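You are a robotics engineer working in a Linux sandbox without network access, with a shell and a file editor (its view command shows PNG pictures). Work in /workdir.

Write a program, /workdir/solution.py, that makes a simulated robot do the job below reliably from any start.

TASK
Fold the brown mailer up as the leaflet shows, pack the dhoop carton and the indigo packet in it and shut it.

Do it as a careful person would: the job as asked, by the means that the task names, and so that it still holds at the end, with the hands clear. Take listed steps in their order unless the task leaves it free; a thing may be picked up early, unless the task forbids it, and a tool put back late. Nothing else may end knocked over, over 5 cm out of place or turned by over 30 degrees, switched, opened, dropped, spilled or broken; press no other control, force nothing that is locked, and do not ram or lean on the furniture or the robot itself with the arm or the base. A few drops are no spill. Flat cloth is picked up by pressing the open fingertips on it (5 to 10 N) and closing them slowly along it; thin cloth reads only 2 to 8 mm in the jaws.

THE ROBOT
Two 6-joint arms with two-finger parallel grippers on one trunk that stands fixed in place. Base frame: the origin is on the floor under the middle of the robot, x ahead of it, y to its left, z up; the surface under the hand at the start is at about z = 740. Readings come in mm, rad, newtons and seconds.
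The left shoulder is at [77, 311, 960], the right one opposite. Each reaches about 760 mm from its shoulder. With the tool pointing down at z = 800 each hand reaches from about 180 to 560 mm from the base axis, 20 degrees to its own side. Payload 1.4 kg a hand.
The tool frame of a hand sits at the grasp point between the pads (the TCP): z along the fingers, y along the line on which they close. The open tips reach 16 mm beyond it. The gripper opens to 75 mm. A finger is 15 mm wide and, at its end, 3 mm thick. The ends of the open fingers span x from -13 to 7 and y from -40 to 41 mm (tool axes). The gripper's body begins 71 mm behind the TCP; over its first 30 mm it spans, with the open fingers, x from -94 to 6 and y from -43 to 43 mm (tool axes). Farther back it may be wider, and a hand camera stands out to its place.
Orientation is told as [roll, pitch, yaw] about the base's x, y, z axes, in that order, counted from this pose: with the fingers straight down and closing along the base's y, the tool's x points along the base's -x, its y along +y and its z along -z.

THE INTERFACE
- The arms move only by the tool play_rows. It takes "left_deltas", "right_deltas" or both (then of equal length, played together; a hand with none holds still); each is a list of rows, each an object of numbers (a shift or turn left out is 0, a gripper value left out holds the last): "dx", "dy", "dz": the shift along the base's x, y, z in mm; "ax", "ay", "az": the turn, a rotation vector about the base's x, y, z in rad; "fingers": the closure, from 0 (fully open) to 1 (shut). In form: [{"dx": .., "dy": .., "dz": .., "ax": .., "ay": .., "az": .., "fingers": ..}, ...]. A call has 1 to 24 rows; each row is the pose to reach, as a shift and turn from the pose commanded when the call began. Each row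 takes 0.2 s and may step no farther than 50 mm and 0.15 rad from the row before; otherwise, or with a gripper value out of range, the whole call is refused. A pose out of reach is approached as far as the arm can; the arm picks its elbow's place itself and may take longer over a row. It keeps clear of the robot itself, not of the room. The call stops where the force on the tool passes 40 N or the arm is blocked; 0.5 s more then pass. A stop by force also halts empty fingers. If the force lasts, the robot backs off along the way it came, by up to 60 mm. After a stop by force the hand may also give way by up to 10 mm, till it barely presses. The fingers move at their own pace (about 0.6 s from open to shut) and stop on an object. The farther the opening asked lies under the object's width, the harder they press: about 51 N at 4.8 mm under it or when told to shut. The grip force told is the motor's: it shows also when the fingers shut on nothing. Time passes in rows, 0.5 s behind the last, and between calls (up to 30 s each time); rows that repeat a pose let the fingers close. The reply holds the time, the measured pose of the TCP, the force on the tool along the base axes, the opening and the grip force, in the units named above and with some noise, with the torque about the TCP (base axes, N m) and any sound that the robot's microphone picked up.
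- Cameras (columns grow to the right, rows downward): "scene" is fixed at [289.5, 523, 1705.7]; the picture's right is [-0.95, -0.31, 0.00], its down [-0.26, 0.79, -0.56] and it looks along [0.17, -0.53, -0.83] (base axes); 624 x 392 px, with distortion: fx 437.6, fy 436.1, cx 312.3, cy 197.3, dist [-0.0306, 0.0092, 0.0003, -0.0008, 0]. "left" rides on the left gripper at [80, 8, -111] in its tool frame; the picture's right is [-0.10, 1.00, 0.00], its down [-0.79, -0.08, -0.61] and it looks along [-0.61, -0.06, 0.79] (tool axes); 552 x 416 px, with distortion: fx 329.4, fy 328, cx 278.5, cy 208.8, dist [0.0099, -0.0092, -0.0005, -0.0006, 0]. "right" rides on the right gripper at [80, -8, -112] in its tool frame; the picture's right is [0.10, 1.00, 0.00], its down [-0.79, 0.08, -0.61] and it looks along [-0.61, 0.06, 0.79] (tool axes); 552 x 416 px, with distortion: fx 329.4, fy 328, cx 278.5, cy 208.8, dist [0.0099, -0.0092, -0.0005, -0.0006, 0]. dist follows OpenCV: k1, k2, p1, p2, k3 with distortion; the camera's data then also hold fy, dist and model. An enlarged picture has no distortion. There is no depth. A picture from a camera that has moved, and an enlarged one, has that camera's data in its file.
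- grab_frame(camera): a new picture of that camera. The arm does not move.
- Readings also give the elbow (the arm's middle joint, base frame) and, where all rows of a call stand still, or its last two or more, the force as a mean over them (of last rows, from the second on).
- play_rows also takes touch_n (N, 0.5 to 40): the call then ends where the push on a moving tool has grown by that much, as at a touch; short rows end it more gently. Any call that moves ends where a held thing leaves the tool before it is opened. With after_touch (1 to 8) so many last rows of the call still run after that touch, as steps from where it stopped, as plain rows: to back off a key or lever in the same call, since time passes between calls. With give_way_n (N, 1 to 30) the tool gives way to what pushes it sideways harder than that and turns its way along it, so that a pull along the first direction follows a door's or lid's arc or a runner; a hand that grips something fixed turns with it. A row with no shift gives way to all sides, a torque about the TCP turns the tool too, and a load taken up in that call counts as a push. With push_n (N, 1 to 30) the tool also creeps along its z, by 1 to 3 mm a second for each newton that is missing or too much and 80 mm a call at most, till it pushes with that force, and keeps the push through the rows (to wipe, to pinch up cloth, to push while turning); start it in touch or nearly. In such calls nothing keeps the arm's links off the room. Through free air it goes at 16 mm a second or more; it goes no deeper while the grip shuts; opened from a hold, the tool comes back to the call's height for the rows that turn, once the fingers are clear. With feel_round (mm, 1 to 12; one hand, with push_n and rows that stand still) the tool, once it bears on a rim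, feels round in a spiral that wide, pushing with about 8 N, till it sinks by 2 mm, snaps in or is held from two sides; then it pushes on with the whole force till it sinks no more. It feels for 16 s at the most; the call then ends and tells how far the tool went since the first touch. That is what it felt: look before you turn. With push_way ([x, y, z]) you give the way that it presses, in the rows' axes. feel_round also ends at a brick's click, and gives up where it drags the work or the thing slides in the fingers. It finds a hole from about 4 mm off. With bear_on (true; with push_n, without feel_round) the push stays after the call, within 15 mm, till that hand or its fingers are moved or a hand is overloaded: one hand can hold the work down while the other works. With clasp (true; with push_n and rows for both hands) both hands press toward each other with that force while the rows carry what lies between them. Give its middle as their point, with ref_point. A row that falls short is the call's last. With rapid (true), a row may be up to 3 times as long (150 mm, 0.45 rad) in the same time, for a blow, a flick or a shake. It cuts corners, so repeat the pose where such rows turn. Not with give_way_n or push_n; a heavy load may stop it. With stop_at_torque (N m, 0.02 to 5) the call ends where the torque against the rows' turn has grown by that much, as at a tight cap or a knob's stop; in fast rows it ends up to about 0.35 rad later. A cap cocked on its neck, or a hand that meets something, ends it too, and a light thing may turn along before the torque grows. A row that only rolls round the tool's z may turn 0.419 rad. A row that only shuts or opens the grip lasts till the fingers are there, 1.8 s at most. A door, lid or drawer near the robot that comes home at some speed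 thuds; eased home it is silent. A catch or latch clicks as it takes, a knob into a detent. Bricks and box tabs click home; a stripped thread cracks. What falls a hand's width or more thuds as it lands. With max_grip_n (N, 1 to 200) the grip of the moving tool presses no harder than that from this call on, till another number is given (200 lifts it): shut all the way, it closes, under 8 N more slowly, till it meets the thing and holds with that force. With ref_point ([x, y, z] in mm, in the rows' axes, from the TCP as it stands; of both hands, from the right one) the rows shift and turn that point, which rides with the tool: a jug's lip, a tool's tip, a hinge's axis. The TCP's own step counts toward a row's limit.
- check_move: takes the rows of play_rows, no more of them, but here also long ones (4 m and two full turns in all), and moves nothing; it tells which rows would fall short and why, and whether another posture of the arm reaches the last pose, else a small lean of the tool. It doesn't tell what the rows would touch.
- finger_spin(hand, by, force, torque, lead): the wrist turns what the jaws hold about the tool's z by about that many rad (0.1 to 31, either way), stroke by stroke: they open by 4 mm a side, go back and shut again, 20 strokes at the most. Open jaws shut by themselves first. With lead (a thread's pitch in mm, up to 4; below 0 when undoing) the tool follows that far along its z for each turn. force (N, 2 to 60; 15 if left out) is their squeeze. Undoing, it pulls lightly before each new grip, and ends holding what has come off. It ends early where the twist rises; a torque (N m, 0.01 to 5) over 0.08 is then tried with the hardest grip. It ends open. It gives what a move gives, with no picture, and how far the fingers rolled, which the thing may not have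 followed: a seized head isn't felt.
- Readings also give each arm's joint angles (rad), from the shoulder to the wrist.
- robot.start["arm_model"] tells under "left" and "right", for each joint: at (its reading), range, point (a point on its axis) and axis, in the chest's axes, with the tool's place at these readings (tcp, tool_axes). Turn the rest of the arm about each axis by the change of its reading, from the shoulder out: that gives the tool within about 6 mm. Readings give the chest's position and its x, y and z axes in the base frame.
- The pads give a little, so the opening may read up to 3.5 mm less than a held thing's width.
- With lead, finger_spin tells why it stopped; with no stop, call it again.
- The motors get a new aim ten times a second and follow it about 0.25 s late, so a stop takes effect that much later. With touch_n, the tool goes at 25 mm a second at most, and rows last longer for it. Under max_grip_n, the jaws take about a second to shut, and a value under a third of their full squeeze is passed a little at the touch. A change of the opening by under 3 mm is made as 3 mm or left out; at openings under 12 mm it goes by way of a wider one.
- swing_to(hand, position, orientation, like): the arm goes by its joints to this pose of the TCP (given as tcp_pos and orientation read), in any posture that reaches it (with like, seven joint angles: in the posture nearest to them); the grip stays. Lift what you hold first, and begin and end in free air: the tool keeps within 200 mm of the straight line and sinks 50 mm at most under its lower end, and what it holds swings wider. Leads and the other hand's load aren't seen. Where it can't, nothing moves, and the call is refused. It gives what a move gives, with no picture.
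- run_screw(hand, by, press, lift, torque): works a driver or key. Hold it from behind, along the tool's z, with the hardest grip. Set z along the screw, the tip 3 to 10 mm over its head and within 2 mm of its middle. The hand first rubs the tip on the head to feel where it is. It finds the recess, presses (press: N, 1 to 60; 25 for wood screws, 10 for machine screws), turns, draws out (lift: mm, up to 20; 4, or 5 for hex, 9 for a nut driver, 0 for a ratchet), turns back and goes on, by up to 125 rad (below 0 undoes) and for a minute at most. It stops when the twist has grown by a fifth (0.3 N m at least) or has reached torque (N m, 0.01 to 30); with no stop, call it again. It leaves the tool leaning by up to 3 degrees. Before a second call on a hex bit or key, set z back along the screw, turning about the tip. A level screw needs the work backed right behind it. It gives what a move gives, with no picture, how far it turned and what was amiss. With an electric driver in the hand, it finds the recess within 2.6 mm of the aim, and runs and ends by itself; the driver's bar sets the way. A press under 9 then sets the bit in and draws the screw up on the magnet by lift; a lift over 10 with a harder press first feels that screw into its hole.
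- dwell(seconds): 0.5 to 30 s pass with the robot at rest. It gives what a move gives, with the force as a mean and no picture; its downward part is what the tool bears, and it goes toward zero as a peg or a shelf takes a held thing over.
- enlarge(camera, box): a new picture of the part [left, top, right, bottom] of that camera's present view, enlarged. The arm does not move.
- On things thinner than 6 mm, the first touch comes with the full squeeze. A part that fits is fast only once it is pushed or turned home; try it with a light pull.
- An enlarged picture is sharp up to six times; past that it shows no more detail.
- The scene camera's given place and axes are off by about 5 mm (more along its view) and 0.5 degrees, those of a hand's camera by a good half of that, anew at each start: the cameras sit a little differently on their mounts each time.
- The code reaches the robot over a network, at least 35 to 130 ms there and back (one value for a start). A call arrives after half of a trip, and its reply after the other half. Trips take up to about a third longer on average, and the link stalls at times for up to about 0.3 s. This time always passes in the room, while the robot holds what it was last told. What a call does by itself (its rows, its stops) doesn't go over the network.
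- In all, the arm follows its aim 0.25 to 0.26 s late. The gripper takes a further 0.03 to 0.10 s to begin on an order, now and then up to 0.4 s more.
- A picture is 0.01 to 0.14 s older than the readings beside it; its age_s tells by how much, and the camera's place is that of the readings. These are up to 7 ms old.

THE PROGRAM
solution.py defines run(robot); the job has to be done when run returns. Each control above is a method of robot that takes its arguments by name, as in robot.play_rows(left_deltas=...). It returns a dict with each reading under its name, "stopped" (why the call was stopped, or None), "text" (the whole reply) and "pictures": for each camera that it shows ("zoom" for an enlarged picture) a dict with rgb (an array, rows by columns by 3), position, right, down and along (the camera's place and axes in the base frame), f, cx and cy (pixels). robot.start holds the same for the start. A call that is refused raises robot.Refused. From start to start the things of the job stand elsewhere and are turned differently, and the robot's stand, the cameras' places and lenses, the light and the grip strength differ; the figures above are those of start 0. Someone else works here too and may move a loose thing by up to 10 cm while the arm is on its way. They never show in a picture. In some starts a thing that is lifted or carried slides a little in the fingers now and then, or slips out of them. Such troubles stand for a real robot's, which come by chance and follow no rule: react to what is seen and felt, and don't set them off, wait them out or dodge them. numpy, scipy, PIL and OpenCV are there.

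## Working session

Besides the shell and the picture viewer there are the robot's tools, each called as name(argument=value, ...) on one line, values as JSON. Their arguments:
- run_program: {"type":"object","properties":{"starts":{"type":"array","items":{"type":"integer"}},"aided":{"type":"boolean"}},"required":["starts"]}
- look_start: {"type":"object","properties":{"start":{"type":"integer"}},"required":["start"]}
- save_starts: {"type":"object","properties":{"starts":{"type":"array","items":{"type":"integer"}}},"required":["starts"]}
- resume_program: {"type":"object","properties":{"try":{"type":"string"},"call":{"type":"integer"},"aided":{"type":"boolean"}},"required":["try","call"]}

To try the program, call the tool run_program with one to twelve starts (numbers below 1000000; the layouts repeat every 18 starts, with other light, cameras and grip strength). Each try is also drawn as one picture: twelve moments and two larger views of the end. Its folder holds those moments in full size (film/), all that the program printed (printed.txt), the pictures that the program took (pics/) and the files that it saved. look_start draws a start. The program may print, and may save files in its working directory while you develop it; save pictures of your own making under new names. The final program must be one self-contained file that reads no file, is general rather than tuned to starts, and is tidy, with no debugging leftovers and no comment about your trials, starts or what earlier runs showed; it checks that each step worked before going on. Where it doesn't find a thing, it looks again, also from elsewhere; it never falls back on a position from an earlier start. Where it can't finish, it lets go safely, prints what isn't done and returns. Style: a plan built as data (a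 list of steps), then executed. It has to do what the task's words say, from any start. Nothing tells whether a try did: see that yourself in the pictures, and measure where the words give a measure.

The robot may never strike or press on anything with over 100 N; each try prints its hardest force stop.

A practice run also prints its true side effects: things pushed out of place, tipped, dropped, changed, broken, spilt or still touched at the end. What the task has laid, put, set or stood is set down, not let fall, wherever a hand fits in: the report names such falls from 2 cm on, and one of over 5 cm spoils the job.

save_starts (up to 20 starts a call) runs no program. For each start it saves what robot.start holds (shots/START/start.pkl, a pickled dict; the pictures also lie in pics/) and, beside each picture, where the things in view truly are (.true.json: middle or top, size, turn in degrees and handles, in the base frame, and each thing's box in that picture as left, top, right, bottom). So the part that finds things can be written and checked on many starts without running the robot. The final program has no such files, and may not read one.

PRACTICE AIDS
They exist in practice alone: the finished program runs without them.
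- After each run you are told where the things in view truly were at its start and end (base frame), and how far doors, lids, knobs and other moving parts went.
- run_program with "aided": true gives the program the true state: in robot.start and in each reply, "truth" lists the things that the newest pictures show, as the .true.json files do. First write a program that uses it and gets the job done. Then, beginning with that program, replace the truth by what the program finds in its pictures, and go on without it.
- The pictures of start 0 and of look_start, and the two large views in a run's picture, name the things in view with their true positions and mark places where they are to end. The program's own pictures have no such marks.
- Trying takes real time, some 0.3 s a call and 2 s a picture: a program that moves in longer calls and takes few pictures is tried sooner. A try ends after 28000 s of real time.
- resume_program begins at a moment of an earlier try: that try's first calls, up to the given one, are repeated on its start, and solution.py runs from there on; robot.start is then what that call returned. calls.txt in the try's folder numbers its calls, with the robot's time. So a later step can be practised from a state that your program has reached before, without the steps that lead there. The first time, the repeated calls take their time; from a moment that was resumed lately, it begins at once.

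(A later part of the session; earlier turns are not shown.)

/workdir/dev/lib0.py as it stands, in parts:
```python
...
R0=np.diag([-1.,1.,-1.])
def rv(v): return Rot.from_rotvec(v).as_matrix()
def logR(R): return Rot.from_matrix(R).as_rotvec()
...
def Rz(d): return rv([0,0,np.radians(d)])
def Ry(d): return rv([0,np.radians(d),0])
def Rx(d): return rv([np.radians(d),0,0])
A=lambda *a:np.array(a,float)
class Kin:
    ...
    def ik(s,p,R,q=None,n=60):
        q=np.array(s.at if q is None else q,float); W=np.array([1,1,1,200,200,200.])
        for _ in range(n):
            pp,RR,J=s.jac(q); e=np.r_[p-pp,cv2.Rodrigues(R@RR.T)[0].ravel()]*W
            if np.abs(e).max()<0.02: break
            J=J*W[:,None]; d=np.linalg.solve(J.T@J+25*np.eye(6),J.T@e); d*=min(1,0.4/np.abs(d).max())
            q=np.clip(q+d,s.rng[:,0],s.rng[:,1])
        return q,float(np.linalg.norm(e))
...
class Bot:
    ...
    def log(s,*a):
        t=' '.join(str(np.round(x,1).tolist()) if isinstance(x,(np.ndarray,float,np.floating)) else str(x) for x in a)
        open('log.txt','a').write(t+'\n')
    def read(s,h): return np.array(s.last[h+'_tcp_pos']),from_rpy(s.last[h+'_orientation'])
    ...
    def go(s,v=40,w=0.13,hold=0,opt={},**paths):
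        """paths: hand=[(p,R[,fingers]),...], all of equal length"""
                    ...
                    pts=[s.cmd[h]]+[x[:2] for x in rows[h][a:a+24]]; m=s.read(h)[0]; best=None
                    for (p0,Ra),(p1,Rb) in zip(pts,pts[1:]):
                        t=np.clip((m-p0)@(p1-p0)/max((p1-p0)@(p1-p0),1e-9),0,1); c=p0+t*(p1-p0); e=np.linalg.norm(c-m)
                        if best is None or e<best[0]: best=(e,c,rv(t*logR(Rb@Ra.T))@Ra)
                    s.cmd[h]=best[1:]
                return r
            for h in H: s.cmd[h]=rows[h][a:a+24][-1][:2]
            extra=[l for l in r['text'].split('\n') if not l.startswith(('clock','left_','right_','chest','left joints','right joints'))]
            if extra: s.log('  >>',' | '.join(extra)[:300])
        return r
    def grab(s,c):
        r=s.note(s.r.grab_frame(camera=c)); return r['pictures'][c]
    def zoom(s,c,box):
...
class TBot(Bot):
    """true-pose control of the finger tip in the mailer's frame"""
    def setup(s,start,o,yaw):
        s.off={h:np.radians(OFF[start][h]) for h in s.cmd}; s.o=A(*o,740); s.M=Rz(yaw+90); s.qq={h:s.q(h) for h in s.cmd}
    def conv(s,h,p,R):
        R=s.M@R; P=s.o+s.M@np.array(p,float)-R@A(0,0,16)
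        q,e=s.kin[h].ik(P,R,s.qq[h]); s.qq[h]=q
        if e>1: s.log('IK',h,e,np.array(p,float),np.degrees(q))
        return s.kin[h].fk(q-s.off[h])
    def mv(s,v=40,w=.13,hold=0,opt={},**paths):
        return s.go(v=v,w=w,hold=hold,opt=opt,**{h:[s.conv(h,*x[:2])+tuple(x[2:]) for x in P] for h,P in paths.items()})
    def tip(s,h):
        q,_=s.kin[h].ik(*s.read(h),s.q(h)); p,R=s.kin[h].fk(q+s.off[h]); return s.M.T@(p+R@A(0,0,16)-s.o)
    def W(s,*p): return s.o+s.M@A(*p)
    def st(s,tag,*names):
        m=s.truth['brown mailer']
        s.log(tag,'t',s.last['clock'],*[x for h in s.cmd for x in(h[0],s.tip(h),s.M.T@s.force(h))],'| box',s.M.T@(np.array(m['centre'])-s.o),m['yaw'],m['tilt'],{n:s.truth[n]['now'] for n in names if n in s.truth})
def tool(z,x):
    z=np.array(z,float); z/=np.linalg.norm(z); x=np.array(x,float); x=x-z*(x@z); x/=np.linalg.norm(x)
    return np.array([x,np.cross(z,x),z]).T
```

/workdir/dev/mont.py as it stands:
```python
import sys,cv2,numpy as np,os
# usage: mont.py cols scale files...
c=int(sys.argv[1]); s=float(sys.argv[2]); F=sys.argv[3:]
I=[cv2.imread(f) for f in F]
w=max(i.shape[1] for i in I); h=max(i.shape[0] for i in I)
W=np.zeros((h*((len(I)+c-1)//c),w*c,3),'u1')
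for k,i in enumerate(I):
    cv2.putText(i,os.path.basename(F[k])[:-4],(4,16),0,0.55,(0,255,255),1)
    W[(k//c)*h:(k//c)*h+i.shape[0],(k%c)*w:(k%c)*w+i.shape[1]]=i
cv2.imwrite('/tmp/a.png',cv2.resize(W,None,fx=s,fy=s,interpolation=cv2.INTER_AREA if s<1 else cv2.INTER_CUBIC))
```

View /tmp/g.png

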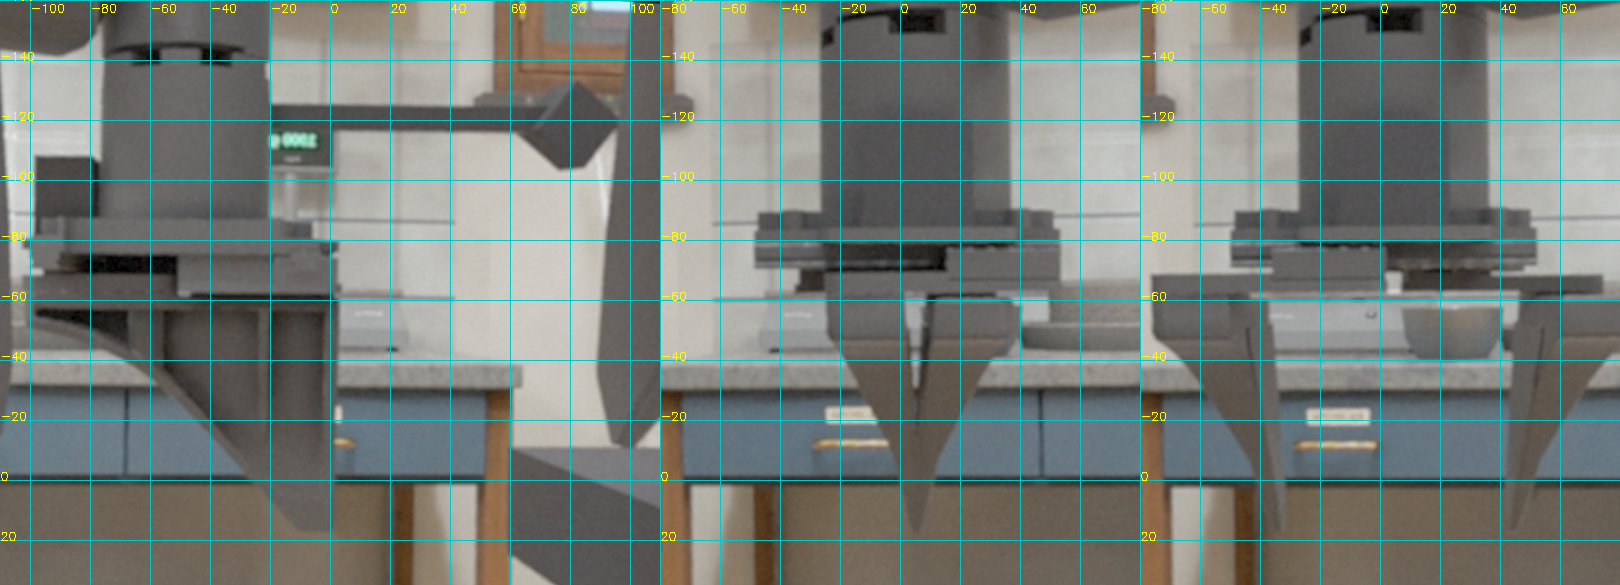

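View /tmp/b.png

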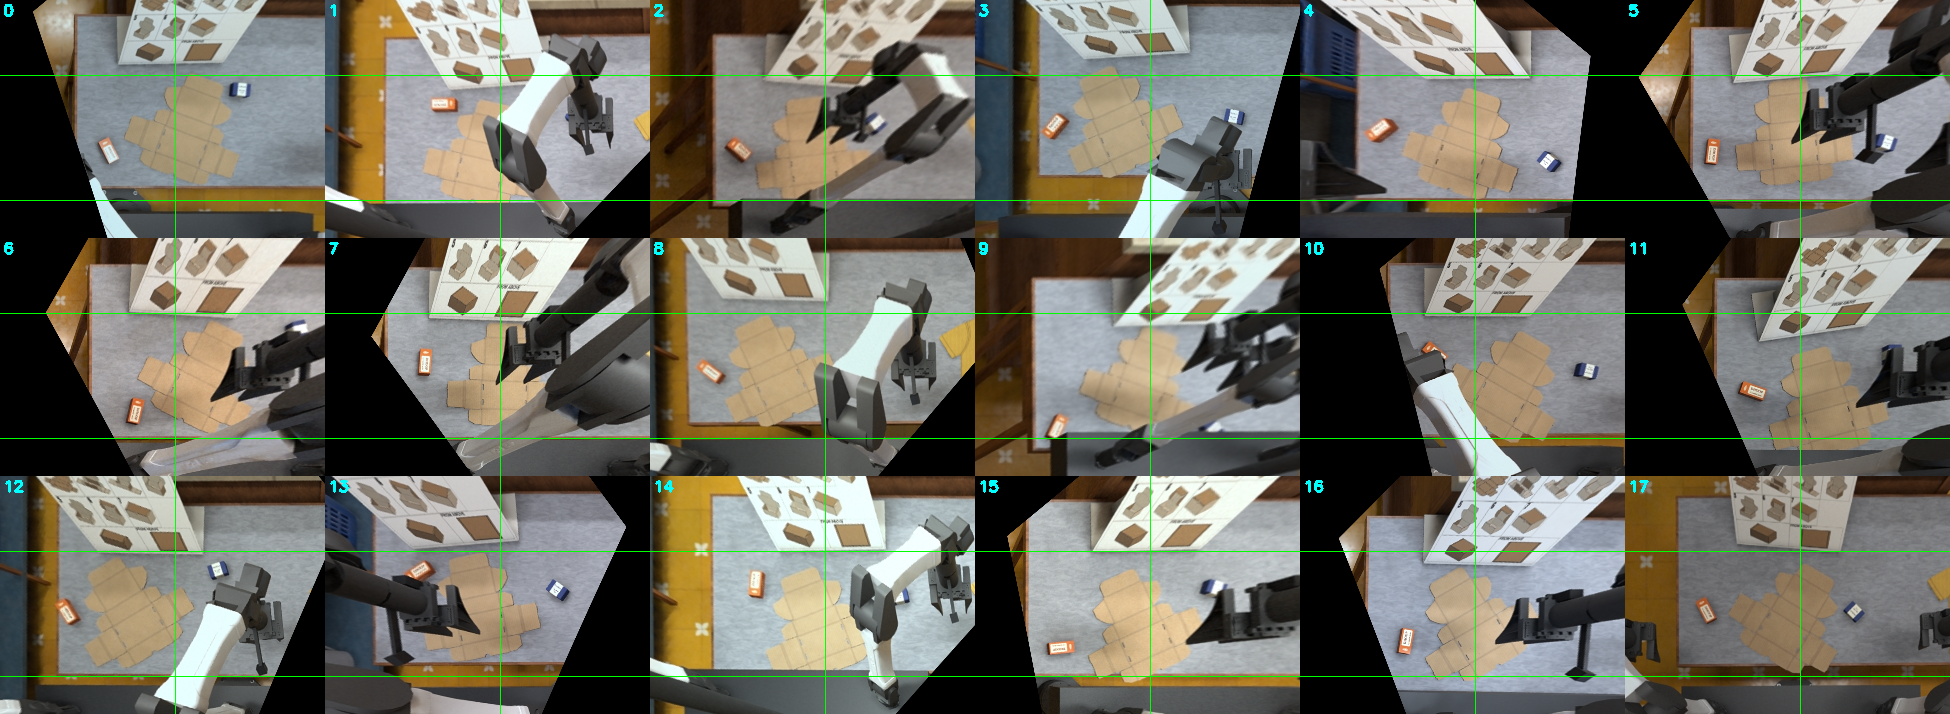

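```bash
cd /workdir
python3 - <<'E'
s=open('/workdir/dev/lib0.py').read()
s=s.replace("""            if extra: s.log('  >>',' | '.join(extra)[:300])
""","""            if extra: s.log('  >>',' | '.join(extra)[:300])
            for h in H:
                if h+' hand out of reach' in r['text']: s.cmd[h]=s.read(h); return r
""")
s=s.replace("""    def conv(s,h,p,R):
        R=s.M@R; P=s.o+s.M@np.array(p,float)-R@A(0,0,16)""","""    ref={'left':A(0,0,16),'right':A(0,0,16)}
    def conv(s,h,p,R):
        R=s.M@R; P=s.o+s.M@np.array(p,float)-R@s.ref[h]""").replace("(p+R@A(0,0,16)-s.o)","(p+R@s.ref[h]-s.o)")
s+='''
def spat(d,el,xs):
    """tool pointing along the level direction d, el degrees below level; x toward side xs"""
    e=np.radians(el); return tool((d[0]*np.cos(e),d[1]*np.cos(e),-np.sin(e)),xs)
def lowtip(R,w): return A(0,-np.sign(R[2,1])*(w/2+1),16)
'''
open('/workdir/dev/lib0.py','w').write(s)
E
cat > dev/e3.py <<'E'
def run(robot):
    b=TBot(robot); b.setup(5,(393,37),-84)
    Rr=Rx(25)@Rz(20)@R0
    b.mv(right=[(A(0,-50,120),Rr,1),(A(0,-50,15),Rr,1)],hold=2)
    b.mv(right=[(A(0,-50,-15),Rr,1)],hold=3); b.st('hold')
    for name,u,el,w in(('left back ear',85,45,40),('left front ear',-85,70,40)):
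        R=spat((0,-1),el,(-1,0,0)); b.ref['left']=lowtip(R,w); f=1-w/75
        b.mv(left=[(A(u,155,100),R,f),(A(u,155,8),R,f)],hold=2); b.st('above')
        b.mv(left=[(A(u,155,-4),R,f)],hold=3); b.st('down')
        for v,z in((142,-2),(134,-2),(130,-2),(130,4),(130,10),(128,16),(115,32),(92,42)):
            b.mv(left=[(A(u,v,z),R,f)],hold=2,v=4); b.grab('left'); b.st('push',name)
        b.mv(left=[(A(u,160,42),R,f)],hold=3,v=10); b.grab('left'); b.st('back',name)
        b.r.dwell(seconds=10); b.grab('left'); b.st('wait',name)
        b.mv(left=[(A(u,160,100),R,f)])
E
cat dev/lib0.py dev/e3.py > solution.py
```

```text
(no output)
```

run_program(starts=[5], aided=true)

```text
start 5: the program ran to its end; ended at 70 s after 48 calls; force stops 0; side effects: order box is still touched; picture: runs/008_start5/film.png
truly, at the start (base frame, mm): brown mailer middle [393.0, 37.0, 741.0], turned -84.0 degrees; dhoop carton middle [391.0, 367.0, 749.0], turned 173.0 degrees; brown mailer inside top [397.0, 37.0, 743.0], turned -84.0 degrees; indigo packet middle [427.0, -303.0, 751.0], turned -109.0 degrees; brown mailer left wall top middle [376.0, 198.0, 741.0], turned to 0.0 degrees (shut 90.0, open 0.0); brown mailer left inner wall middle [373.0, 233.0, 741.0], turned to 0.0 degrees (shut 90.0, open 0.0); brown mailer left outer wall middle [380.0, 162.0, 741.0], turned to -0.0 degrees (shut 90.0, open 0.0); brown mailer left front ear middle [294.0, 142.0, 741.0], turned to -0.0 degrees (shut 90.0, open 0.0); brown mailer right front ear middle [317.0, -86.0, 741.0], turned to -0.0 degrees (shut 90.0, open 0.0); brown mailer left back ear middle [468.0, 160.0, 741.0], turned to 0.0 degrees (shut 90.0, open 0.0); brown mailer front wall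 middle [304.0, 28.0, 741.0], turned to 0.0 degrees (shut 90.0, open 0.0); brown mailer right outer wall middle [406.0, -88.0, 741.0], turned to -0.0 degrees (shut 90.0, open 0.0); brown mailer right wall top middle [409.0, -124.0, 741.0], turned to 0.0 degrees (shut 90.0, open 0.0); brown mailer right inner wall middle [413.0, -159.0, 741.0], turned to 0.0 degrees (shut 90.0, open 0.0); brown mailer back wall middle [481.0, 46.0, 741.0], turned to -0.0 degrees (shut 90.0, open 0.0); brown mailer left lid wing middle [558.0, 161.0, 741.0], turned to 0.0 degrees (shut 90.0, open 0.0)
truly, at the end (base frame, mm): brown mailer middle [396.0, 36.0, 741.0], turned -86.0 degrees; dhoop carton middle [391.0, 367.0, 749.0], turned 173.0 degrees; brown mailer inside top [400.0, 36.0, 743.0], turned -86.0 degrees; brown mailer right outer wall middle [405.0, -90.0, 742.0], turned to 0.0 degrees (shut 90.0, open 0.0); brown mailer right back ear middle [492.0, -72.0, 742.0], turned to 0.0 degrees (shut 90.0, open 0.0); brown mailer back wall middle [485.0, 43.0, 741.0], turned to -0.0 degrees (shut 90.0, open 0.0); brown mailer right wall top middle [408.0, -126.0, 742.0], turned to -0.0 degrees (shut 90.0, open 0.0); brown mailer right front ear middle [317.0, -85.0, 742.0], turned to 0.0 degrees (shut 90.0, open 0.0); brown mailer front wall middle [307.0, 29.0, 742.0], turned to 0.0 degrees (shut 90.0, open 0.0); brown mailer left front ear middle [300.0, 144.0, 742.0], turned to -0.0 degrees (shut 90.0, open 0.0); brown mailer right inner wall middle [410.0, -161.0, 742.0], turned to -0.0 degrees (shut 90.0, open 0.0); brown mailer left outer wall middle [386.0, 162.0, 741.0], turned to -0.0 degrees (shut 90.0, open 0.0); brown mailer left wall top middle [384.0, 197.0,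 741.0], turned to 0.0 degrees (shut 90.0, open 0.0); brown mailer left inner wall middle [381.0, 232.0, 741.0], turned to -0.0 degrees (shut 90.0, open 0.0); brown mailer right lid wing middle [580.0, -57.0, 742.0], turned to 0.0 degrees (shut 90.0, open 0.0); brown mailer lid middle [572.0, 49.0, 741.0], turned to 0.0 degrees (shut 90.0, open 0.0)
truly, parts that move: brown mailer left wall top turns from 90 (shut) to 0 (open) degrees: 0 at the start, 0 to 0 on the way, 0 at the end; brown mailer left inner wall turns from 90 (shut) to 0 (open) degrees: 0 at the start, 0 to 0 on the way, -0 at the end; brown mailer left outer wall turns from 90 (shut) to 0 (open) degrees: -0 at the start, -0 to -0 on the way, -0 at the end; brown mailer left front ear turns from 90 (shut) to 0 (open) degrees: -0 at the start, -0 to 9.2 on the way, -0 at the end; brown mailer right front ear turns from 90 (shut) to 0 (open) degrees: -0 at the start, -0 to -0 on the way, 0 at the end; brown mailer left back ear turns from 90 (shut) to 0 (open) degrees: 0 at the start, 0 to 0 on the way, 0 at the end; brown mailer front wall turns from 90 (shut) to 0 (open) degrees: 0 at the start, 0 to 0 on the way, 0 at the end; brown mailer right outer wall turns from 90 (shut) to 0 (open) degrees: -0 at the start, -0 to -0 on the way, 0 at the end
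```

```bash
cd /workdir; d=$(ls -d runs/* | tail -1); sed -E 's/ r \[[^|]*\|/ |/' $d/log.txt; python3 dev/mont.py 5 0.6 $(ls $d/pics/*left.png | sed -n '3p;5p;7p;9p;10p;13p;15p;17p;19p;20p')
```

```text
hold t 4.0 l [-35.9, 166.2, 217.4] [-0.4, 0.1, -0.1] | box [0.0, 0.0, 1.0] -84.0 0 {}
above t 7.0 l [84.8, 157.3, 7.2] [-3.6, -0.4, 1.4] | box [0.0, 0.0, 1.0] -84.0 0 {}
down t 8.4 l [84.9, 156.1, 1.2] [-3.3, 0.9, 4.3] | box [0.0, 0.0, 1.0] -84.0 0 {}
push t 10.2 l [86.0, 149.0, 1.4] [1.0, 3.3, 2.0] | box [0.0, 0.0, 1.0] -84.0 0 {'left back ear': 0.0}
push t 11.9 l [88.6, 140.1, 1.6] [0.8, 3.2, 2.3] | box [2.0, -0.2, 1.0] -86.0 0 {'left back ear': 0.0}
push t 13.4 l [88.8, 137.8, 1.8] [-0.1, 3.4, 2.3] | box [2.9, -1.3, 1.0] -87.0 0 {'left back ear': 0.0}
push t 14.9 l [87.4, 137.3, 2.4] [2.0, 3.1, -0.3] | box [2.9, -1.3, 1.0] -87.0 0 {'left back ear': 0.0}
push t 16.4 l [84.9, 133.2, 5.6] [2.5, 0.8, -1.8] | box [3.9, -1.4, 1.0] -87.0 0 {'left back ear': -0.0}
push t 17.9 l [85.5, 129.9, 11.8] [3.1, 0.3, -1.7] | box [3.9, -1.4, 1.0] -87.0 0 {'left back ear': -0.0}
push t 20.2 l [84.2, 117.6, 26.2] [2.4, 0.7, -2.1] | box [3.9, -1.4, 1.0] -87.0 0 {'left back ear': 0.0}
push t 22.7 l [83.0, 92.7, 39.0] [1.1, 0.6, -0.7] | box [3.9, -1.4, 1.0] -87.0 0 {'left back ear': 0.0}
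back t 25.3 l [84.4, 160.1, 40.7] [-0.9, -0.4, -0.4] | box [3.9, -1.4, 1.0] -87.0 0 {'left back ear': 0.0}
wait t 25.3 l [84.4, 160.1, 40.7] [-0.9, -0.4, -0.4] | box [3.9, -1.4, 1.0] -87.0 0 {'left back ear': -0.0}
above t 39.7 l [-83.5, 154.2, 11.3] [1.2, 0.3, 0.7] | box [3.9, -1.4, 1.0] -87.0 0 {}
down t 41.1 l [-83.0, 155.0, 0.4] [0.0, 0.8, 6.0] | box [3.9, -1.4, 1.0] -87.0 0 {}
push t 42.9 l [-83.5, 153.2, 0.5] [0.0, 5.0, 4.7] | box [3.9, -1.4, 1.0] -87.0 0 {'left front ear': 0.0}
push t 44.6 l [-85.3, 149.0, 0.6] [-0.7, 5.3, 5.0] | box [3.9, -1.4, 1.0] -87.0 0 {'left front ear': 0.0}
push t 46.1 l [-86.8, 145.6, 0.4] [-1.4, 6.7, 7.5] | box [3.9, -1.4, 1.0] -87.0 0 {'left front ear': 0.0}
push t 47.6 l [-89.1, 144.0, 0.9] [1.0, 3.0, -0.6] | box [2.9, -1.3, 1.0] -86.0 0 {'left front ear': 0.1}
push t 49.1 l [-89.1, 143.7, 3.3] [0.6, 1.6, -2.5] | box [2.9, -1.3, 1.0] -86.0 0 {'left front ear': 2.7}
push t 50.6 l [-89.5, 142.8, 9.9] [-0.2, 2.7, -2.5] | box [2.9, -1.3, 1.0] -86.0 0 {'left front ear': 9.2}
push t 52.9 l [-85.1, 120.5, 28.2] [0.9, 0.2, -1.6] | box [2.9, -1.3, 1.0] -86.0 0 {'left front ear': -0.0}
push t 55.4 l [-85.6, 93.3, 39.9] [0.3, 0.7, -1.2] | box [2.9, -1.3, 1.0] -86.0 0 {'left front ear': -0.0}
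back t 58.1 l [-84.0, 159.8, 42.1] [2.1, -1.3, -1.6] | box [2.9, -1.3, 1.0] -86.0 0 {'left front ear': -0.0}
wait t 58.1 l [-84.0, 159.8, 42.1] [2.1, -1.3, -1.6] | box [2.9, -1.3, 1.0] -86.0 0 {'left front ear': -0.0}
```

View /tmp/a.png

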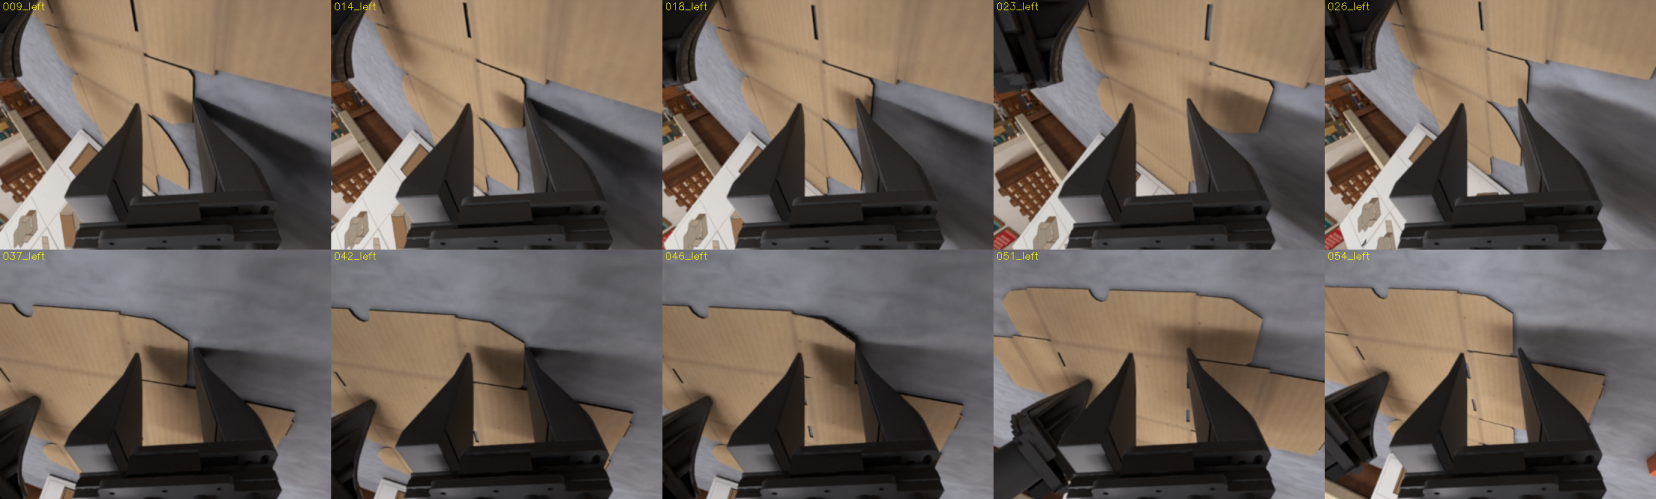

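```bash
cd /workdir; cat > dev/e3.py <<'E'
def run(robot):
    b=TBot(robot); b.setup(5,(393,37),-84)
    Rr=Ry(10)@Rx(30)@Rz(70)@R0
    b.mv(right=[(A(35,25,120),Rr,1),(A(35,25,15),Rr,1)],hold=2)
    b.mv(right=[(A(35,25,-22),Rr,1)],hold=3); b.st('hold')
    name='front wall'; w=40; v=40
    R=spat((1,0),70,(0,1,0)); b.ref['left']=lowtip(R,w); f=1-w/75
    b.mv(left=[(A(-128,v,100),R,f),(A(-128,v,8),R,f)],hold=2); b.st('above')
    b.mv(left=[(A(-128,v,-4),R,f)],hold=3); b.st('down')
    b.mv(left=[(A(-105,v,-1),R,f)],hold=3,v=4); b.st('in')
    for a in(5,10,15,20,30,40,50,60,70):
        t=np.radians(a+5)
        b.mv(left=[(A(-56.4-48*np.cos(t),v,48*np.sin(t)+2),R,f)],hold=1,v=4); b.grab('left'); b.st('push',name)
    b.mv(left=[(A(-100,v,90),R,f)],hold=3,v=10); b.grab('left'); b.st('back',name)
    b.r.dwell(seconds=10); b.grab('left'); b.st('wait',name)
E
cat dev/lib0.py dev/e3.py > solution.py
```

```text
(no output)
```

run_program(starts=[5], aided=true)

```text
start 5: the program ran to its end; ended at 29 s after 27 calls; force stops 0; side effects: order box is still touched; picture: runs/009_start5/film.png
truly, at the start (base frame, mm): brown mailer middle [393.0, 37.0, 741.0], turned -84.0 degrees; dhoop carton middle [391.0, 367.0, 749.0], turned 173.0 degrees; brown mailer inside top [397.0, 37.0, 743.0], turned -84.0 degrees; indigo packet middle [427.0, -303.0, 751.0], turned -109.0 degrees; brown mailer left wall top middle [376.0, 198.0, 741.0], turned to 0.0 degrees (shut 90.0, open 0.0); brown mailer left inner wall middle [373.0, 233.0, 741.0], turned to 0.0 degrees (shut 90.0, open 0.0); brown mailer left outer wall middle [380.0, 162.0, 741.0], turned to -0.0 degrees (shut 90.0, open 0.0); brown mailer left front ear middle [294.0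, 142.0, 741.0], turned to -0.0 degrees (shut 90.0, open 0.0); brown mailer right front ear middle [317.0, -86.0, 741.0], turned to -0.0 degrees (shut 90.0, open 0.0); brown mailer left back ear middle [468.0, 160.0, 741.0], turned to 0.0 degrees (shut 90.0, open 0.0); brown mailer front wall middle [304.0, 28.0, 741.0], turned to 0.0 degrees (shut 90.0, open 0.0); brown mailer right outer wall middle [406.0, -88.0, 741.0], turned to -0.0 degrees (shut 90.0, open 0.0); brown mailer right wall top middle [409.0, -124.0, 741.0], turned to 0.0 degrees (shut 90.0, open 0.0); brown mailer right inner wall middle [413.0, -159.0, 741.0], turned to 0.0 degrees (shut 90.0, open 0.0); brown mailer back wall middle [481.0, 46.0, 741.0], turned to -0.0 degrees (shut 90.0, open 0.0); brown mailer left lid wing middle [558.0, 161.0, 741.0], turned to 0.0 degrees (shut 90.0, open 0.0)
truly, at the end (base frame, mm): brown mailer middle [393.0, 37.0, 741.0], turned -84.0 degrees; dhoop carton middle [391.0, 367.0, 749.0], turned 173.0 degrees; brown mailer inside top [397.0, 38.0, 743.0], turned -84.0 degrees; indigo packet middle [427.0, -303.0, 751.0], turned -109.0 degrees; brown mailer back wall middle [482.0, 47.0, 742.0], turned to 0.0 degrees (shut 90.0, open 0.0); brown mailer left back ear middle [469.0, 161.0, 742.0], turned to 0.0 degrees (shut 90.0, open 0.0); brown mailer left outer wall middle [380.0, 163.0, 741.0], turned to 0.0 degrees (shut 90.0, open 0.0); brown mailer front wall middle [305.0, 28.0, 742.0], turned to 0.0 degrees (shut 90.0, open 0.0); brown mailer right back ear middle [492.0, -68.0, 742.0], turned to 0.0 degrees (shut 90.0, open 0.0); brown mailer lid middle [569.0, 55.0, 742.0], turned to -0.0 degrees (shut 90.0, open 0.0); brown mailer right outer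 wall middle [406.0, -88.0, 741.0], turned to 0.0 degrees (shut 90.0, open 0.0); brown mailer left front ear middle [294.0, 143.0, 742.0], turned to -0.0 degrees (shut 90.0, open 0.0); brown mailer left wall top middle [377.0, 198.0, 741.0], turned to -0.0 degrees (shut 90.0, open 0.0); brown mailer left lid wing middle [558.0, 161.0, 742.0], turned to 0.0 degrees (shut 90.0, open 0.0); brown mailer right wall top middle [410.0, -124.0, 741.0], turned to -0.0 degrees (shut 90.0, open 0.0); brown mailer right front ear middle [318.0, -86.0, 742.0], turned to 0.0 degrees (shut 90.0, open 0.0)
truly, parts that move: brown mailer left wall top turns from 90 (shut) to 0 (open) degrees: 0 at the start, 0 to 0 on the way, -0 at the end; brown mailer left inner wall turns from 90 (shut) to 0 (open) degrees: 0 at the start, 0 to 0 on the way, 0 at the end; brown mailer left outer wall turns from 90 (shut) to 0 (open) degrees: -0 at the start, -0 to -0 on the way, 0 at the end; brown mailer left front ear turns from 90 (shut) to 0 (open) degrees: -0 at the start, -0 to -0 on the way, -0 at the end; brown mailer right front ear turns from 90 (shut) to 0 (open) degrees: -0 at the start, -0 to -0 on the way, 0 at the end; brown mailer left back ear turns from 90 (shut) to 0 (open) degrees: 0 at the start, 0 to 0 on the way, 0 at the end; brown mailer front wall turns from 90 (shut) to 0 (open) degrees: 0 at the start, 0 to 0 on the way, 0 at the end; brown mailer right outer wall turns from 90 (shut) to 0 (open) degrees: -0 at the start, -0 to -0 on the way, 0 at the end
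```

```bash
cd /workdir; d=$(ls -d runs/* | tail -1); sed -E '3,$s/ r \[[^|]*\|/ |/' $d/log.txt; python3 dev/mont.py 5 0.6 $(ls $d/pics/*left.png | tail -10)
```

```text
hold t 5.2 l [-35.9, 166.2, 217.4] [-0.4, 0.1, -0.1] r [36.3, 26.9, 9.5] [-4.5, -3.3, 9.2] | box [0.0, 0.0, 1.0] -84.0 0 {}
  >> left hand out of reach, approached as far as the arm can: row 9 (row 9: the arm would meet the other arm; short by 9.0 mm and 0.07 rad)
above t 7.6 l [-106.9, 70.4, 134.8] [0.5, -1.4, 0.8] | box [0.0, 0.0, 1.0] -84.0 0 {}
  >> left hand out of reach, approached as far as the arm can: row 1 (row 1: the arm would meet the other arm; short by 36.0 mm and 0.105 rad)
down t 8.4 l [-106.7, 70.8, 133.1] [-0.6, 0.7, -0.1] | box [0.0, 0.0, 1.0] -84.0 0 {}
  >> left hand out of reach, approached as far as the arm can: row 1 (row 1: the arm would meet the other arm; short by 4.0 mm and 0.017 rad)
in t 9.2 l [-106.7, 70.7, 133.1] [-0.1, 0.6, 0.7] | box [0.0, 0.0, 1.0] -84.0 0 {}
  >> left hand out of reach, approached as far as the arm can: row 1 (row 1: the arm would meet the other arm; short by 4.0 mm and 0.017 rad)
push t 10.0 l [-106.7, 70.7, 133.1] [-0.3, 1.1, 0.7] | box [0.0, 0.0, 1.0] -84.0 0 {'front wall': 0.0}
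  >> left hand out of reach, approached as far as the arm can: row 1 (row 1: the arm would meet the other arm; short by 4.0 mm and 0.017 rad)
push t 10.9 l [-106.7, 70.7, 133.1] [0.5, 1.6, -0.2] | box [0.0, 0.0, 1.0] -84.0 0 {'front wall': 0.0}
  >> left hand out of reach, approached as far as the arm can: row 1 (row 1: the arm would meet the other arm; short by 4.0 mm and 0.017 rad)
push t 11.8 l [-106.7, 70.7, 133.1] [0.2, 0.5, -0.8] | box [0.0, 0.0, 1.0] -84.0 0 {'front wall': 0.0}
  >> left hand out of reach, approached as far as the arm can: row 2 (row 2: the arm would meet the other arm; short by 6.0 mm and 0.035 rad)
push t 12.9 l [-106.8, 70.7, 133.1] [-0.9, 0.8, 0.5] | box [0.0, 0.0, 1.0] -84.0 0 {'front wall': 0.0}
  >> left hand out of reach, approached as far as the arm can: row 1 (row 1: the arm would meet the other arm; short by 3.0 mm and 0.017 rad)
push t 13.8 l [-106.8, 70.7, 133.1] [0.1, 0.8, 0.2] | box [0.0, 0.0, 1.0] -84.0 0 {'front wall': 0.0}
  >> left hand out of reach, approached as far as the arm can: row 1 (row 1: the arm would meet the other arm; short by 4.0 mm and 0.017 rad)
push t 14.7 l [-106.8, 70.6, 133.1] [0.7, 1.4, 0.6] | box [0.0, 0.0, 1.0] -84.0 0 {'front wall': 0.0}
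  >> left hand out of reach, approached as far as the arm can: row 2 (row 2: the arm would meet the other arm; short by 7.0 mm and 0.035 rad)
push t 15.8 l [-106.8, 70.6, 133.1] [-0.4, 0.2, 1.1] | box [0.0, 0.0, 1.0] -84.0 0 {'front wall': 0.0}
  >> left hand out of reach, approached as far as the arm can: row 1 (row 1: the arm would meet the other arm; short by 5.0 mm and 0.017 rad)
push t 16.7 l [-106.8, 70.6, 133.1] [-1.7, 0.6, 0.0] | box [0.0, 0.0, 1.0] -84.0 0 {'front wall': 0.0}
  >> left hand out of reach, approached as far as the arm can: row 1 (row 1: the arm would meet the other arm; short by 4.0 mm and 0.017 rad)
push t 17.6 l [-106.8, 70.6, 133.1] [-0.6, 0.5, 0.9] | box [0.0, 0.0, 1.0] -84.0 0 {'front wall': 0.0}
  >> left hand out of reach, approached as far as the arm can: row 1 (row 1: the arm would meet the other arm; short by 9.0 mm and 0.07 rad)
back t 18.5 l [-106.8, 70.6, 133.1] [0.1, 0.2, 0.0] | box [0.0, 0.0, 1.0] -84.0 0 {'front wall': 0.0}
wait t 18.5 l [-106.8, 70.6, 133.1] [0.1, 0.2, 0.0] | box [0.0, 0.0, 1.0] -84.0 0 {'front wall': 0.0}
```

View /tmp/a.png

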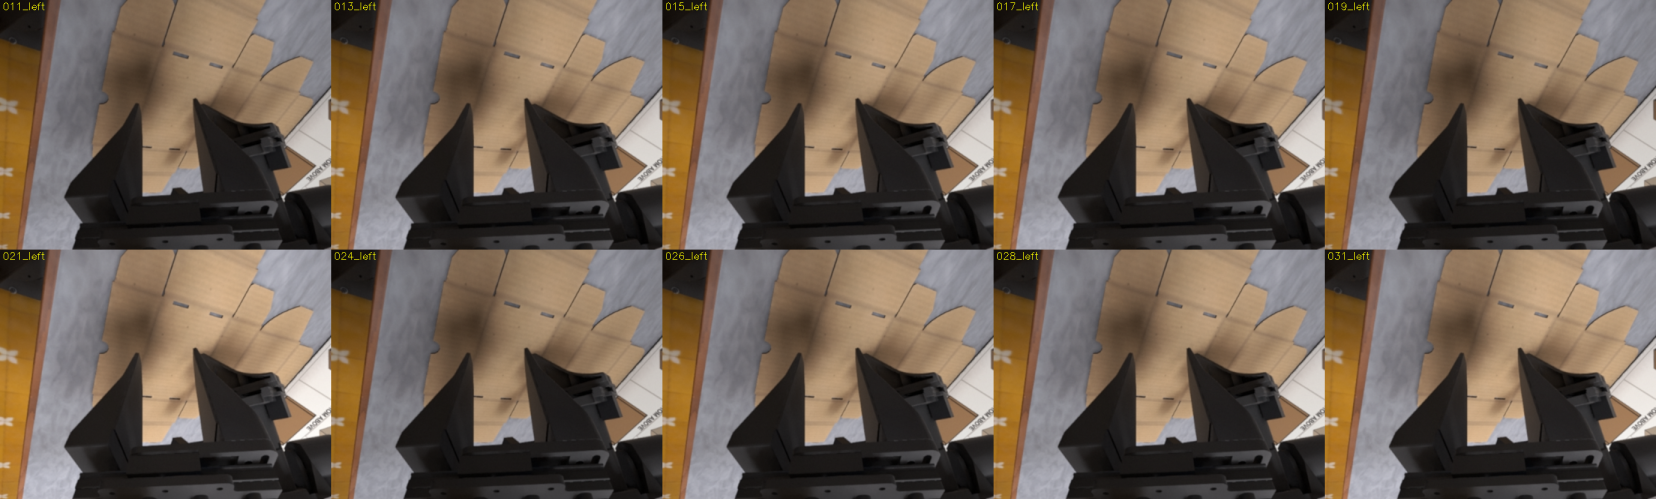

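```bash
cd /workdir; cat > dev/e4.py <<'E'
def run(robot):
    import re
    b=TBot(robot); b.setup(5,(393,37),-84); rng=np.random.default_rng(0)
    S={'left':1,'right':-1}
    b.go(left=[(A(330,230,900),Rz(-20)@R0,1)],right=[(A(330,-230,900),Rz(20)@R0,1)],hold=3)
    def rows(h,L):
        return [dict(zip(('dx','dy','dz','ax','ay','az'),map(float,np.r_[p-b.cmd[h][0],logR(R@b.cmd[h][1].T)]))) for p,R in L]
    def ok(h,L):
        q=b.q(h)
        for p,R in L:
            q,e=b.kin[h].ik(p,R,q,25)
            if e>.1 or (np.minimum(q-b.kin[h].rng[:,0],b.kin[h].rng[:,1]-q)<0.06).any(): return False
        return True
    def rnd(h): return Rx(-S[h]*rng.uniform(-10,55))@Ry(rng.uniform(-40,20))@Rz(-S[h]*rng.uniform(-50,130))@R0
    out=[]
    while len(out)<420:
        body=len(out)>=300
        if body:
            h='left'; R=Rx(-rng.uniform(-20,55))@Ry(rng.uniform(-60,10))@Rz(-rng.uniform(-50,130))@R0; y=rng.uniform(-40,250); z=rng.uniform(750,900)
            P={h:[(A(370-11*i,y,z),R) for i in range(22)]}
        else:
            P={}
            for h in S:
                R=rnd(h); x=rng.uniform(290,430); z=rng.uniform(755,850)
                P[h]=[(A(x,S[h]*(190-10*i),z),R) for i in range(23)]
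        if not all(ok(h,[L[0],L[8],L[15],L[-1]]) for h,L in P.items()): continue
        r=robot.check_move(**{h+'_deltas':rows(h,L) for h,L in P.items()})
        out.append((P,r['text']))
    pickle.dump((out,robot.start['arm_model'],{h:b.q(h) for h in S}),open('probe.pkl','wb'))
E
cat dev/lib0.py dev/e4.py > solution.py
```

```text
(no output)
```

run_program(starts=[5])

```text
start 5: the program ran to its end; ended at 42 s after 421 calls; force stops 0; side effects: none; picture: runs/010_start5/film.png
truly, at the start (base frame, mm): brown mailer middle [393.0, 37.0, 741.0], turned -84.0 degrees; dhoop carton middle [391.0, 367.0, 749.0], turned 173.0 degrees; brown mailer inside top [397.0, 37.0, 743.0], turned -84.0 degrees; indigo packet middle [427.0, -303.0, 751.0], turned -109.0 degrees; brown mailer left wall top middle [376.0, 198.0, 741.0], turned to 0.0 degrees (shut 90.0, open 0.0); brown mailer left inner wall middle [373.0, 233.0, 741.0], turned to 0.0 degrees (shut 90.0, open 0.0); brown mailer left outer wall middle [380.0, 162.0, 741.0], turned to -0.0 degrees (shut 90.0, open 0.0); brown mailer left front ear middle [294.0, 142.0, 741.0], turned to -0.0 degrees (shut 90.0, open 0.0); brown mailer right front ear middle [317.0, -86.0, 741.0], turned to -0.0 degrees (shut 90.0, open 0.0); brown mailer left back ear middle [468.0, 160.0, 741.0], turned to 0.0 degrees (shut 90.0, open 0.0); brown mailer front wall middle [304.0, 28.0, 741.0], turned to 0.0 degrees (shut 90.0, open 0.0); brown mailer right outer wall middle [406.0, -88.0, 741.0], turned to -0.0 degrees (shut 90.0, open 0.0); brown mailer right wall top middle [409.0, -124.0, 741.0], turned to 0.0 degrees (shut 90.0, open 0.0); brown mailer right inner wall middle [413.0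, -159.0, 741.0], turned to 0.0 degrees (shut 90.0, open 0.0); brown mailer back wall middle [481.0, 46.0, 741.0], turned to -0.0 degrees (shut 90.0, open 0.0); brown mailer left lid wing middle [558.0, 161.0, 741.0], turned to 0.0 degrees (shut 90.0, open 0.0)
truly, at the end (base frame, mm): brown mailer middle [393.0, 37.0, 741.0], turned -84.0 degrees; dhoop carton middle [391.0, 367.0, 749.0], turned 173.0 degrees; brown mailer inside top [397.0, 37.0, 743.0], turned -84.0 degrees; indigo packet middle [427.0, -303.0, 751.0], turned -109.0 degrees; brown mailer left inner wall middle [373.0, 233.0, 741.0], turned to 0.0 degrees (shut 90.0, open 0.0); brown mailer left wall top middle [376.0, 198.0, 741.0], turned to 0.0 degrees (shut 90.0, open 0.0); brown mailer left outer wall middle [380.0, 162.0, 741.0], turned to -0.0 degrees (shut 90.0, open 0.0); brown mailer left front ear middle [294.0, 142.0, 741.0], turned to -0.0 degrees (shut 90.0, open 0.0); brown mailer right inner wall middle [413.0, -159.0, 741.0], turned to 0.0 degrees (shut 90.0, open 0.0); brown mailer right wall top middle [409.0, -124.0, 741.0], turned to 0.0 degrees (shut 90.0, open 0.0); brown mailer right front ear middle [317.0, -86.0, 741.0], turned to -0.0 degrees (shut 90.0, open 0.0); brown mailer left back ear middle [468.0, 160.0, 741.0], turned to 0.0 degrees (shut 90.0, open 0.0); brown mailer right outer wall middle [406.0, -88.0, 741.0], turned to -0.0 degrees (shut 90.0, open 0.0); brown mailer front wall middle [304.0, 28.0, 741.0], turned to 0.0 degrees (shut 90.0, open 0.0); brown mailer right back ear middle [492.0, -68.0, 741.0], turned to 0.0 degrees (shut 90.0, open 0.0); brown mailer left lid wing middle [558.0, 161.0, 741.0], turned to 0.0 degrees (shut 90.0, open 0.0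)
truly, parts that move: brown mailer left wall top turns from 90 (shut) to 0 (open) degrees: 0 at the start, 0 to 0 on the way, 0 at the end; brown mailer left inner wall turns from 90 (shut) to 0 (open) degrees: 0 at the start, 0 to 0 on the way, 0 at the end; brown mailer left outer wall turns from 90 (shut) to 0 (open) degrees: -0 at the start, -0 to -0 on the way, -0 at the end; brown mailer left front ear turns from 90 (shut) to 0 (open) degrees: -0 at the start, -0 to -0 on the way, -0 at the end; brown mailer right front ear turns from 90 (shut) to 0 (open) degrees: -0 at the start, -0 to -0 on the way, -0 at the end; brown mailer left back ear turns from 90 (shut) to 0 (open) degrees: 0 at the start, 0 to 0 on the way, 0 at the end; brown mailer front wall turns from 90 (shut) to 0 (open) degrees: 0 at the start, 0 to 0 on the way, 0 at the end; brown mailer right outer wall turns from 90 (shut) to 0 (open) degrees: -0 at the start, -0 to -0 on the way, -0 at the end
```

```bash
cd /workdir; d=$(ls -d runs/* | tail -1); python3 -c "
import pickle
o,m,q=pickle.load(open('$d/probe.pkl','rb'))
for i in (0,1,2,3,300,301): print(o[i][1][:330],'\n')"
```

```text
every row is in reach 

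every row is in reach 

every row is in reach 

every row is in reach 

left hand would fall short: row 16, 17, 18, 19, 20, 21, 22 (row 16: the arm would meet the robot's body; short by 6.0 mm and 0.0 rad; no clear posture reaches the last pose from here) 

left hand would fall short: row 8, 9, 10, 11, 12, 13, 14, 15, 16, 17, 18, 19, 20, 21, 22 (row 8: the arm would meet the robot's body; short by 12.0 mm and 0.0 rad; no clear posture reaches the last pose from here) 
```

```bash
cd /workdir; cp runs/010_start5/probe.pkl dev/probe_body.pkl; python3 - <<'E'
s=open('dev/e4.py').read()
a=s.index("    out=[]")
s=s[:a]+'''    out=[]
    b.go(left=[(A(330,330,900),R0,1)],hold=1)
    for k in range(36):
        while True:
            pr=(A(rng.uniform(330,420),rng.uniform(-70,20),rng.uniform(790,850)),rnd('right'))
            d=logR(pr[1]@b.cmd['right'][1].T)
            if ok('right',[(b.cmd['right'][0]+(pr[0]-b.cmd['right'][0])*t,rv(d*t)@b.cmd['right'][1]) for t in(.25,.5,.75,1)]): break
        b.go(right=[pr],hold=2); n=0
        while n<12:
            R=rnd('left'); x=pr[0][0]+rng.uniform(-130,130); z=pr[0][2]+rng.uniform(-70,70)
            L=[(A(x,pr[0][1]+260-14*i,z),R) for i in range(24)]
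            if not ok('left',[L[0],L[8],L[15],L[20]]): continue
            n+=1; r=robot.check_move(left_deltas=rows('left',L))
            out.append((L,b.q('right'),r['text']))
    pickle.dump((out,robot.start['arm_model'],{h:b.q(h) for h in S}),open('probe.pkl','wb'))
'''
open('dev/e4.py','w').write(s)
E
cat dev/lib0.py dev/e4.py > solution.py
```

```text
(no output)
```

run_program(starts=[8])

```text
start 8: the program ran to its end; ended at 146 s after 470 calls; force stops 0; side effects: none; picture: runs/011_start8/film.png
truly, at the start (base frame, mm): brown mailer middle [393.0, 162.0, 741.0], turned -66.0 degrees; dhoop carton middle [454.0, 437.0, 749.0], turned -128.0 degrees; brown mailer inside top [396.0, 163.0, 743.0], turned -66.0 degrees; indigo packet middle [619.0, -247.0, 751.0], turned -129.0 degrees; brown mailer left inner wall middle [312.0, 342.0, 741.0], turned to 0.0 degrees (shut 90.0, open 0.0); brown mailer left wall top middle [326.0, 309.0, 741.0], turned to 0.0 degrees (shut 90.0, open 0.0); brown mailer left outer wall middle [341.0, 277.0, 741.0], turned to -0.0 degrees (shut 90.0, open 0.0); brown mailer left back ear middle [425.0, 303.0, 741.0], turned to 0.0 degrees (shut 90.0, open 0.0); yellow t-shirt middle [494.0, -710.0, 742.0], its own corners (two of the hem, then the upper outer ends) [[289.0, -861.0, 742.0], [290.0, -560.0, 743.0], [596.0, -480.0, 743.0], [596.0, -941.0, 743.0]], the middle of its top edge [675.0, -710.0, 742.0], 100% lying open; brown mailer left front ear middle [265.0, 231.0, 741.0], turned to -0.0 degrees (shut 90.0, open 0.0); brown mailer left lid wing middle [510.0, 331.0, 741.0], turned to 0.0 degrees (shut 90.0, open 0.0)
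truly, at the end (base frame, mm): brown mailer middle [393.0, 162.0, 741.0], turned -66.0 degrees; dhoop carton middle [454.0, 437.0, 749.0], turned -128.0 degrees; brown mailer inside top [396.0, 163.0, 743.0], turned -66.0 degrees; indigo packet middle [619.0, -247.0, 751.0], turned -129.0 degrees; brown mailer right front ear middle [360.0, 21.0, 741.0], turned to -0.0 degrees (shut 90.0, open 0.0); brown mailer right wall top middle [459.0, 14.0, 741.0], turned to 0.0 degrees (shut 90.0, open 0.0); brown mailer right inner wall middle [473.0, -18.0, 741.0], turned to 0.0 degrees (shut 90.0, open 0.0); brown mailer right outer wall middle [444.0, 47.0, 741.0], turned to -0.0 degrees (shut 90.0, open 0.0); brown mailer left inner wall middle [312.0, 342.0, 741.0], turned to 0.0 degrees (shut 90.0, open 0.0); brown mailer left wall top middle [326.0, 309.0, 741.0], turned to 0.0 degrees (shut 90.0, open 0.0); brown mailer left outer wall middle [341.0, 277.0, 741.0], turned to -0.0 degrees (shut 90.0, open 0.0); brown mailer left back ear middle [425.0, 303.0, 741.0], turned to 0.0 degrees (shut 90.0, open 0.0); brown mailer left front ear middle [265.0, 231.0, 741.0], turned to -0.0 degrees (shut 90.0, open 0.0); brown mailer front wall middle [312.0, 125.0, 741.0], turned to 0.0 degrees (shut 90.0, open 0.0); brown mailer right back ear middle [520.0, 93.0, 741.0], turned to 0.0 degrees (shut 90.0, open 0.0); brown mailer left lid wing middle [510.0, 331.0, 741.0], turned to 0.0 degrees (shut 90.0, open 0.0)
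truly, parts that move: brown mailer left inner wall turns from 90 (shut) to 0 (open) degrees: 0 at the start, 0 to 0 on the way, 0 at the end; brown mailer left wall top turns from 90 (shut) to 0 (open) degrees: 0 at the start, 0 to 0 on the way, 0 at the end; brown mailer left outer wall turns from 90 (shut) to 0 (open) degrees: -0 at the start, -0 to -0 on the way, -0 at the end; brown mailer left back ear turns from 90 (shut) to 0 (open) degrees: 0 at the start, 0 to 0 on the way, 0 at the end; brown mailer left front ear turns from 90 (shut) to 0 (open) degrees: -0 at the start, -0 to -0 on the way, -0 at the end; brown mailer left lid wing turns from 90 (shut) to 0 (open) degrees: 0 at the start, 0 to 0 on the way, 0 at the end; brown mailer front wall turns from 90 (shut) to 0 (open) degrees: 0 at the start, 0 to 0 on the way, 0 at the end; brown mailer back wall turns from 90 (shut) to 0 (open) degrees: -0 at the start, -0 to -0 on the way, -0 at the end
```

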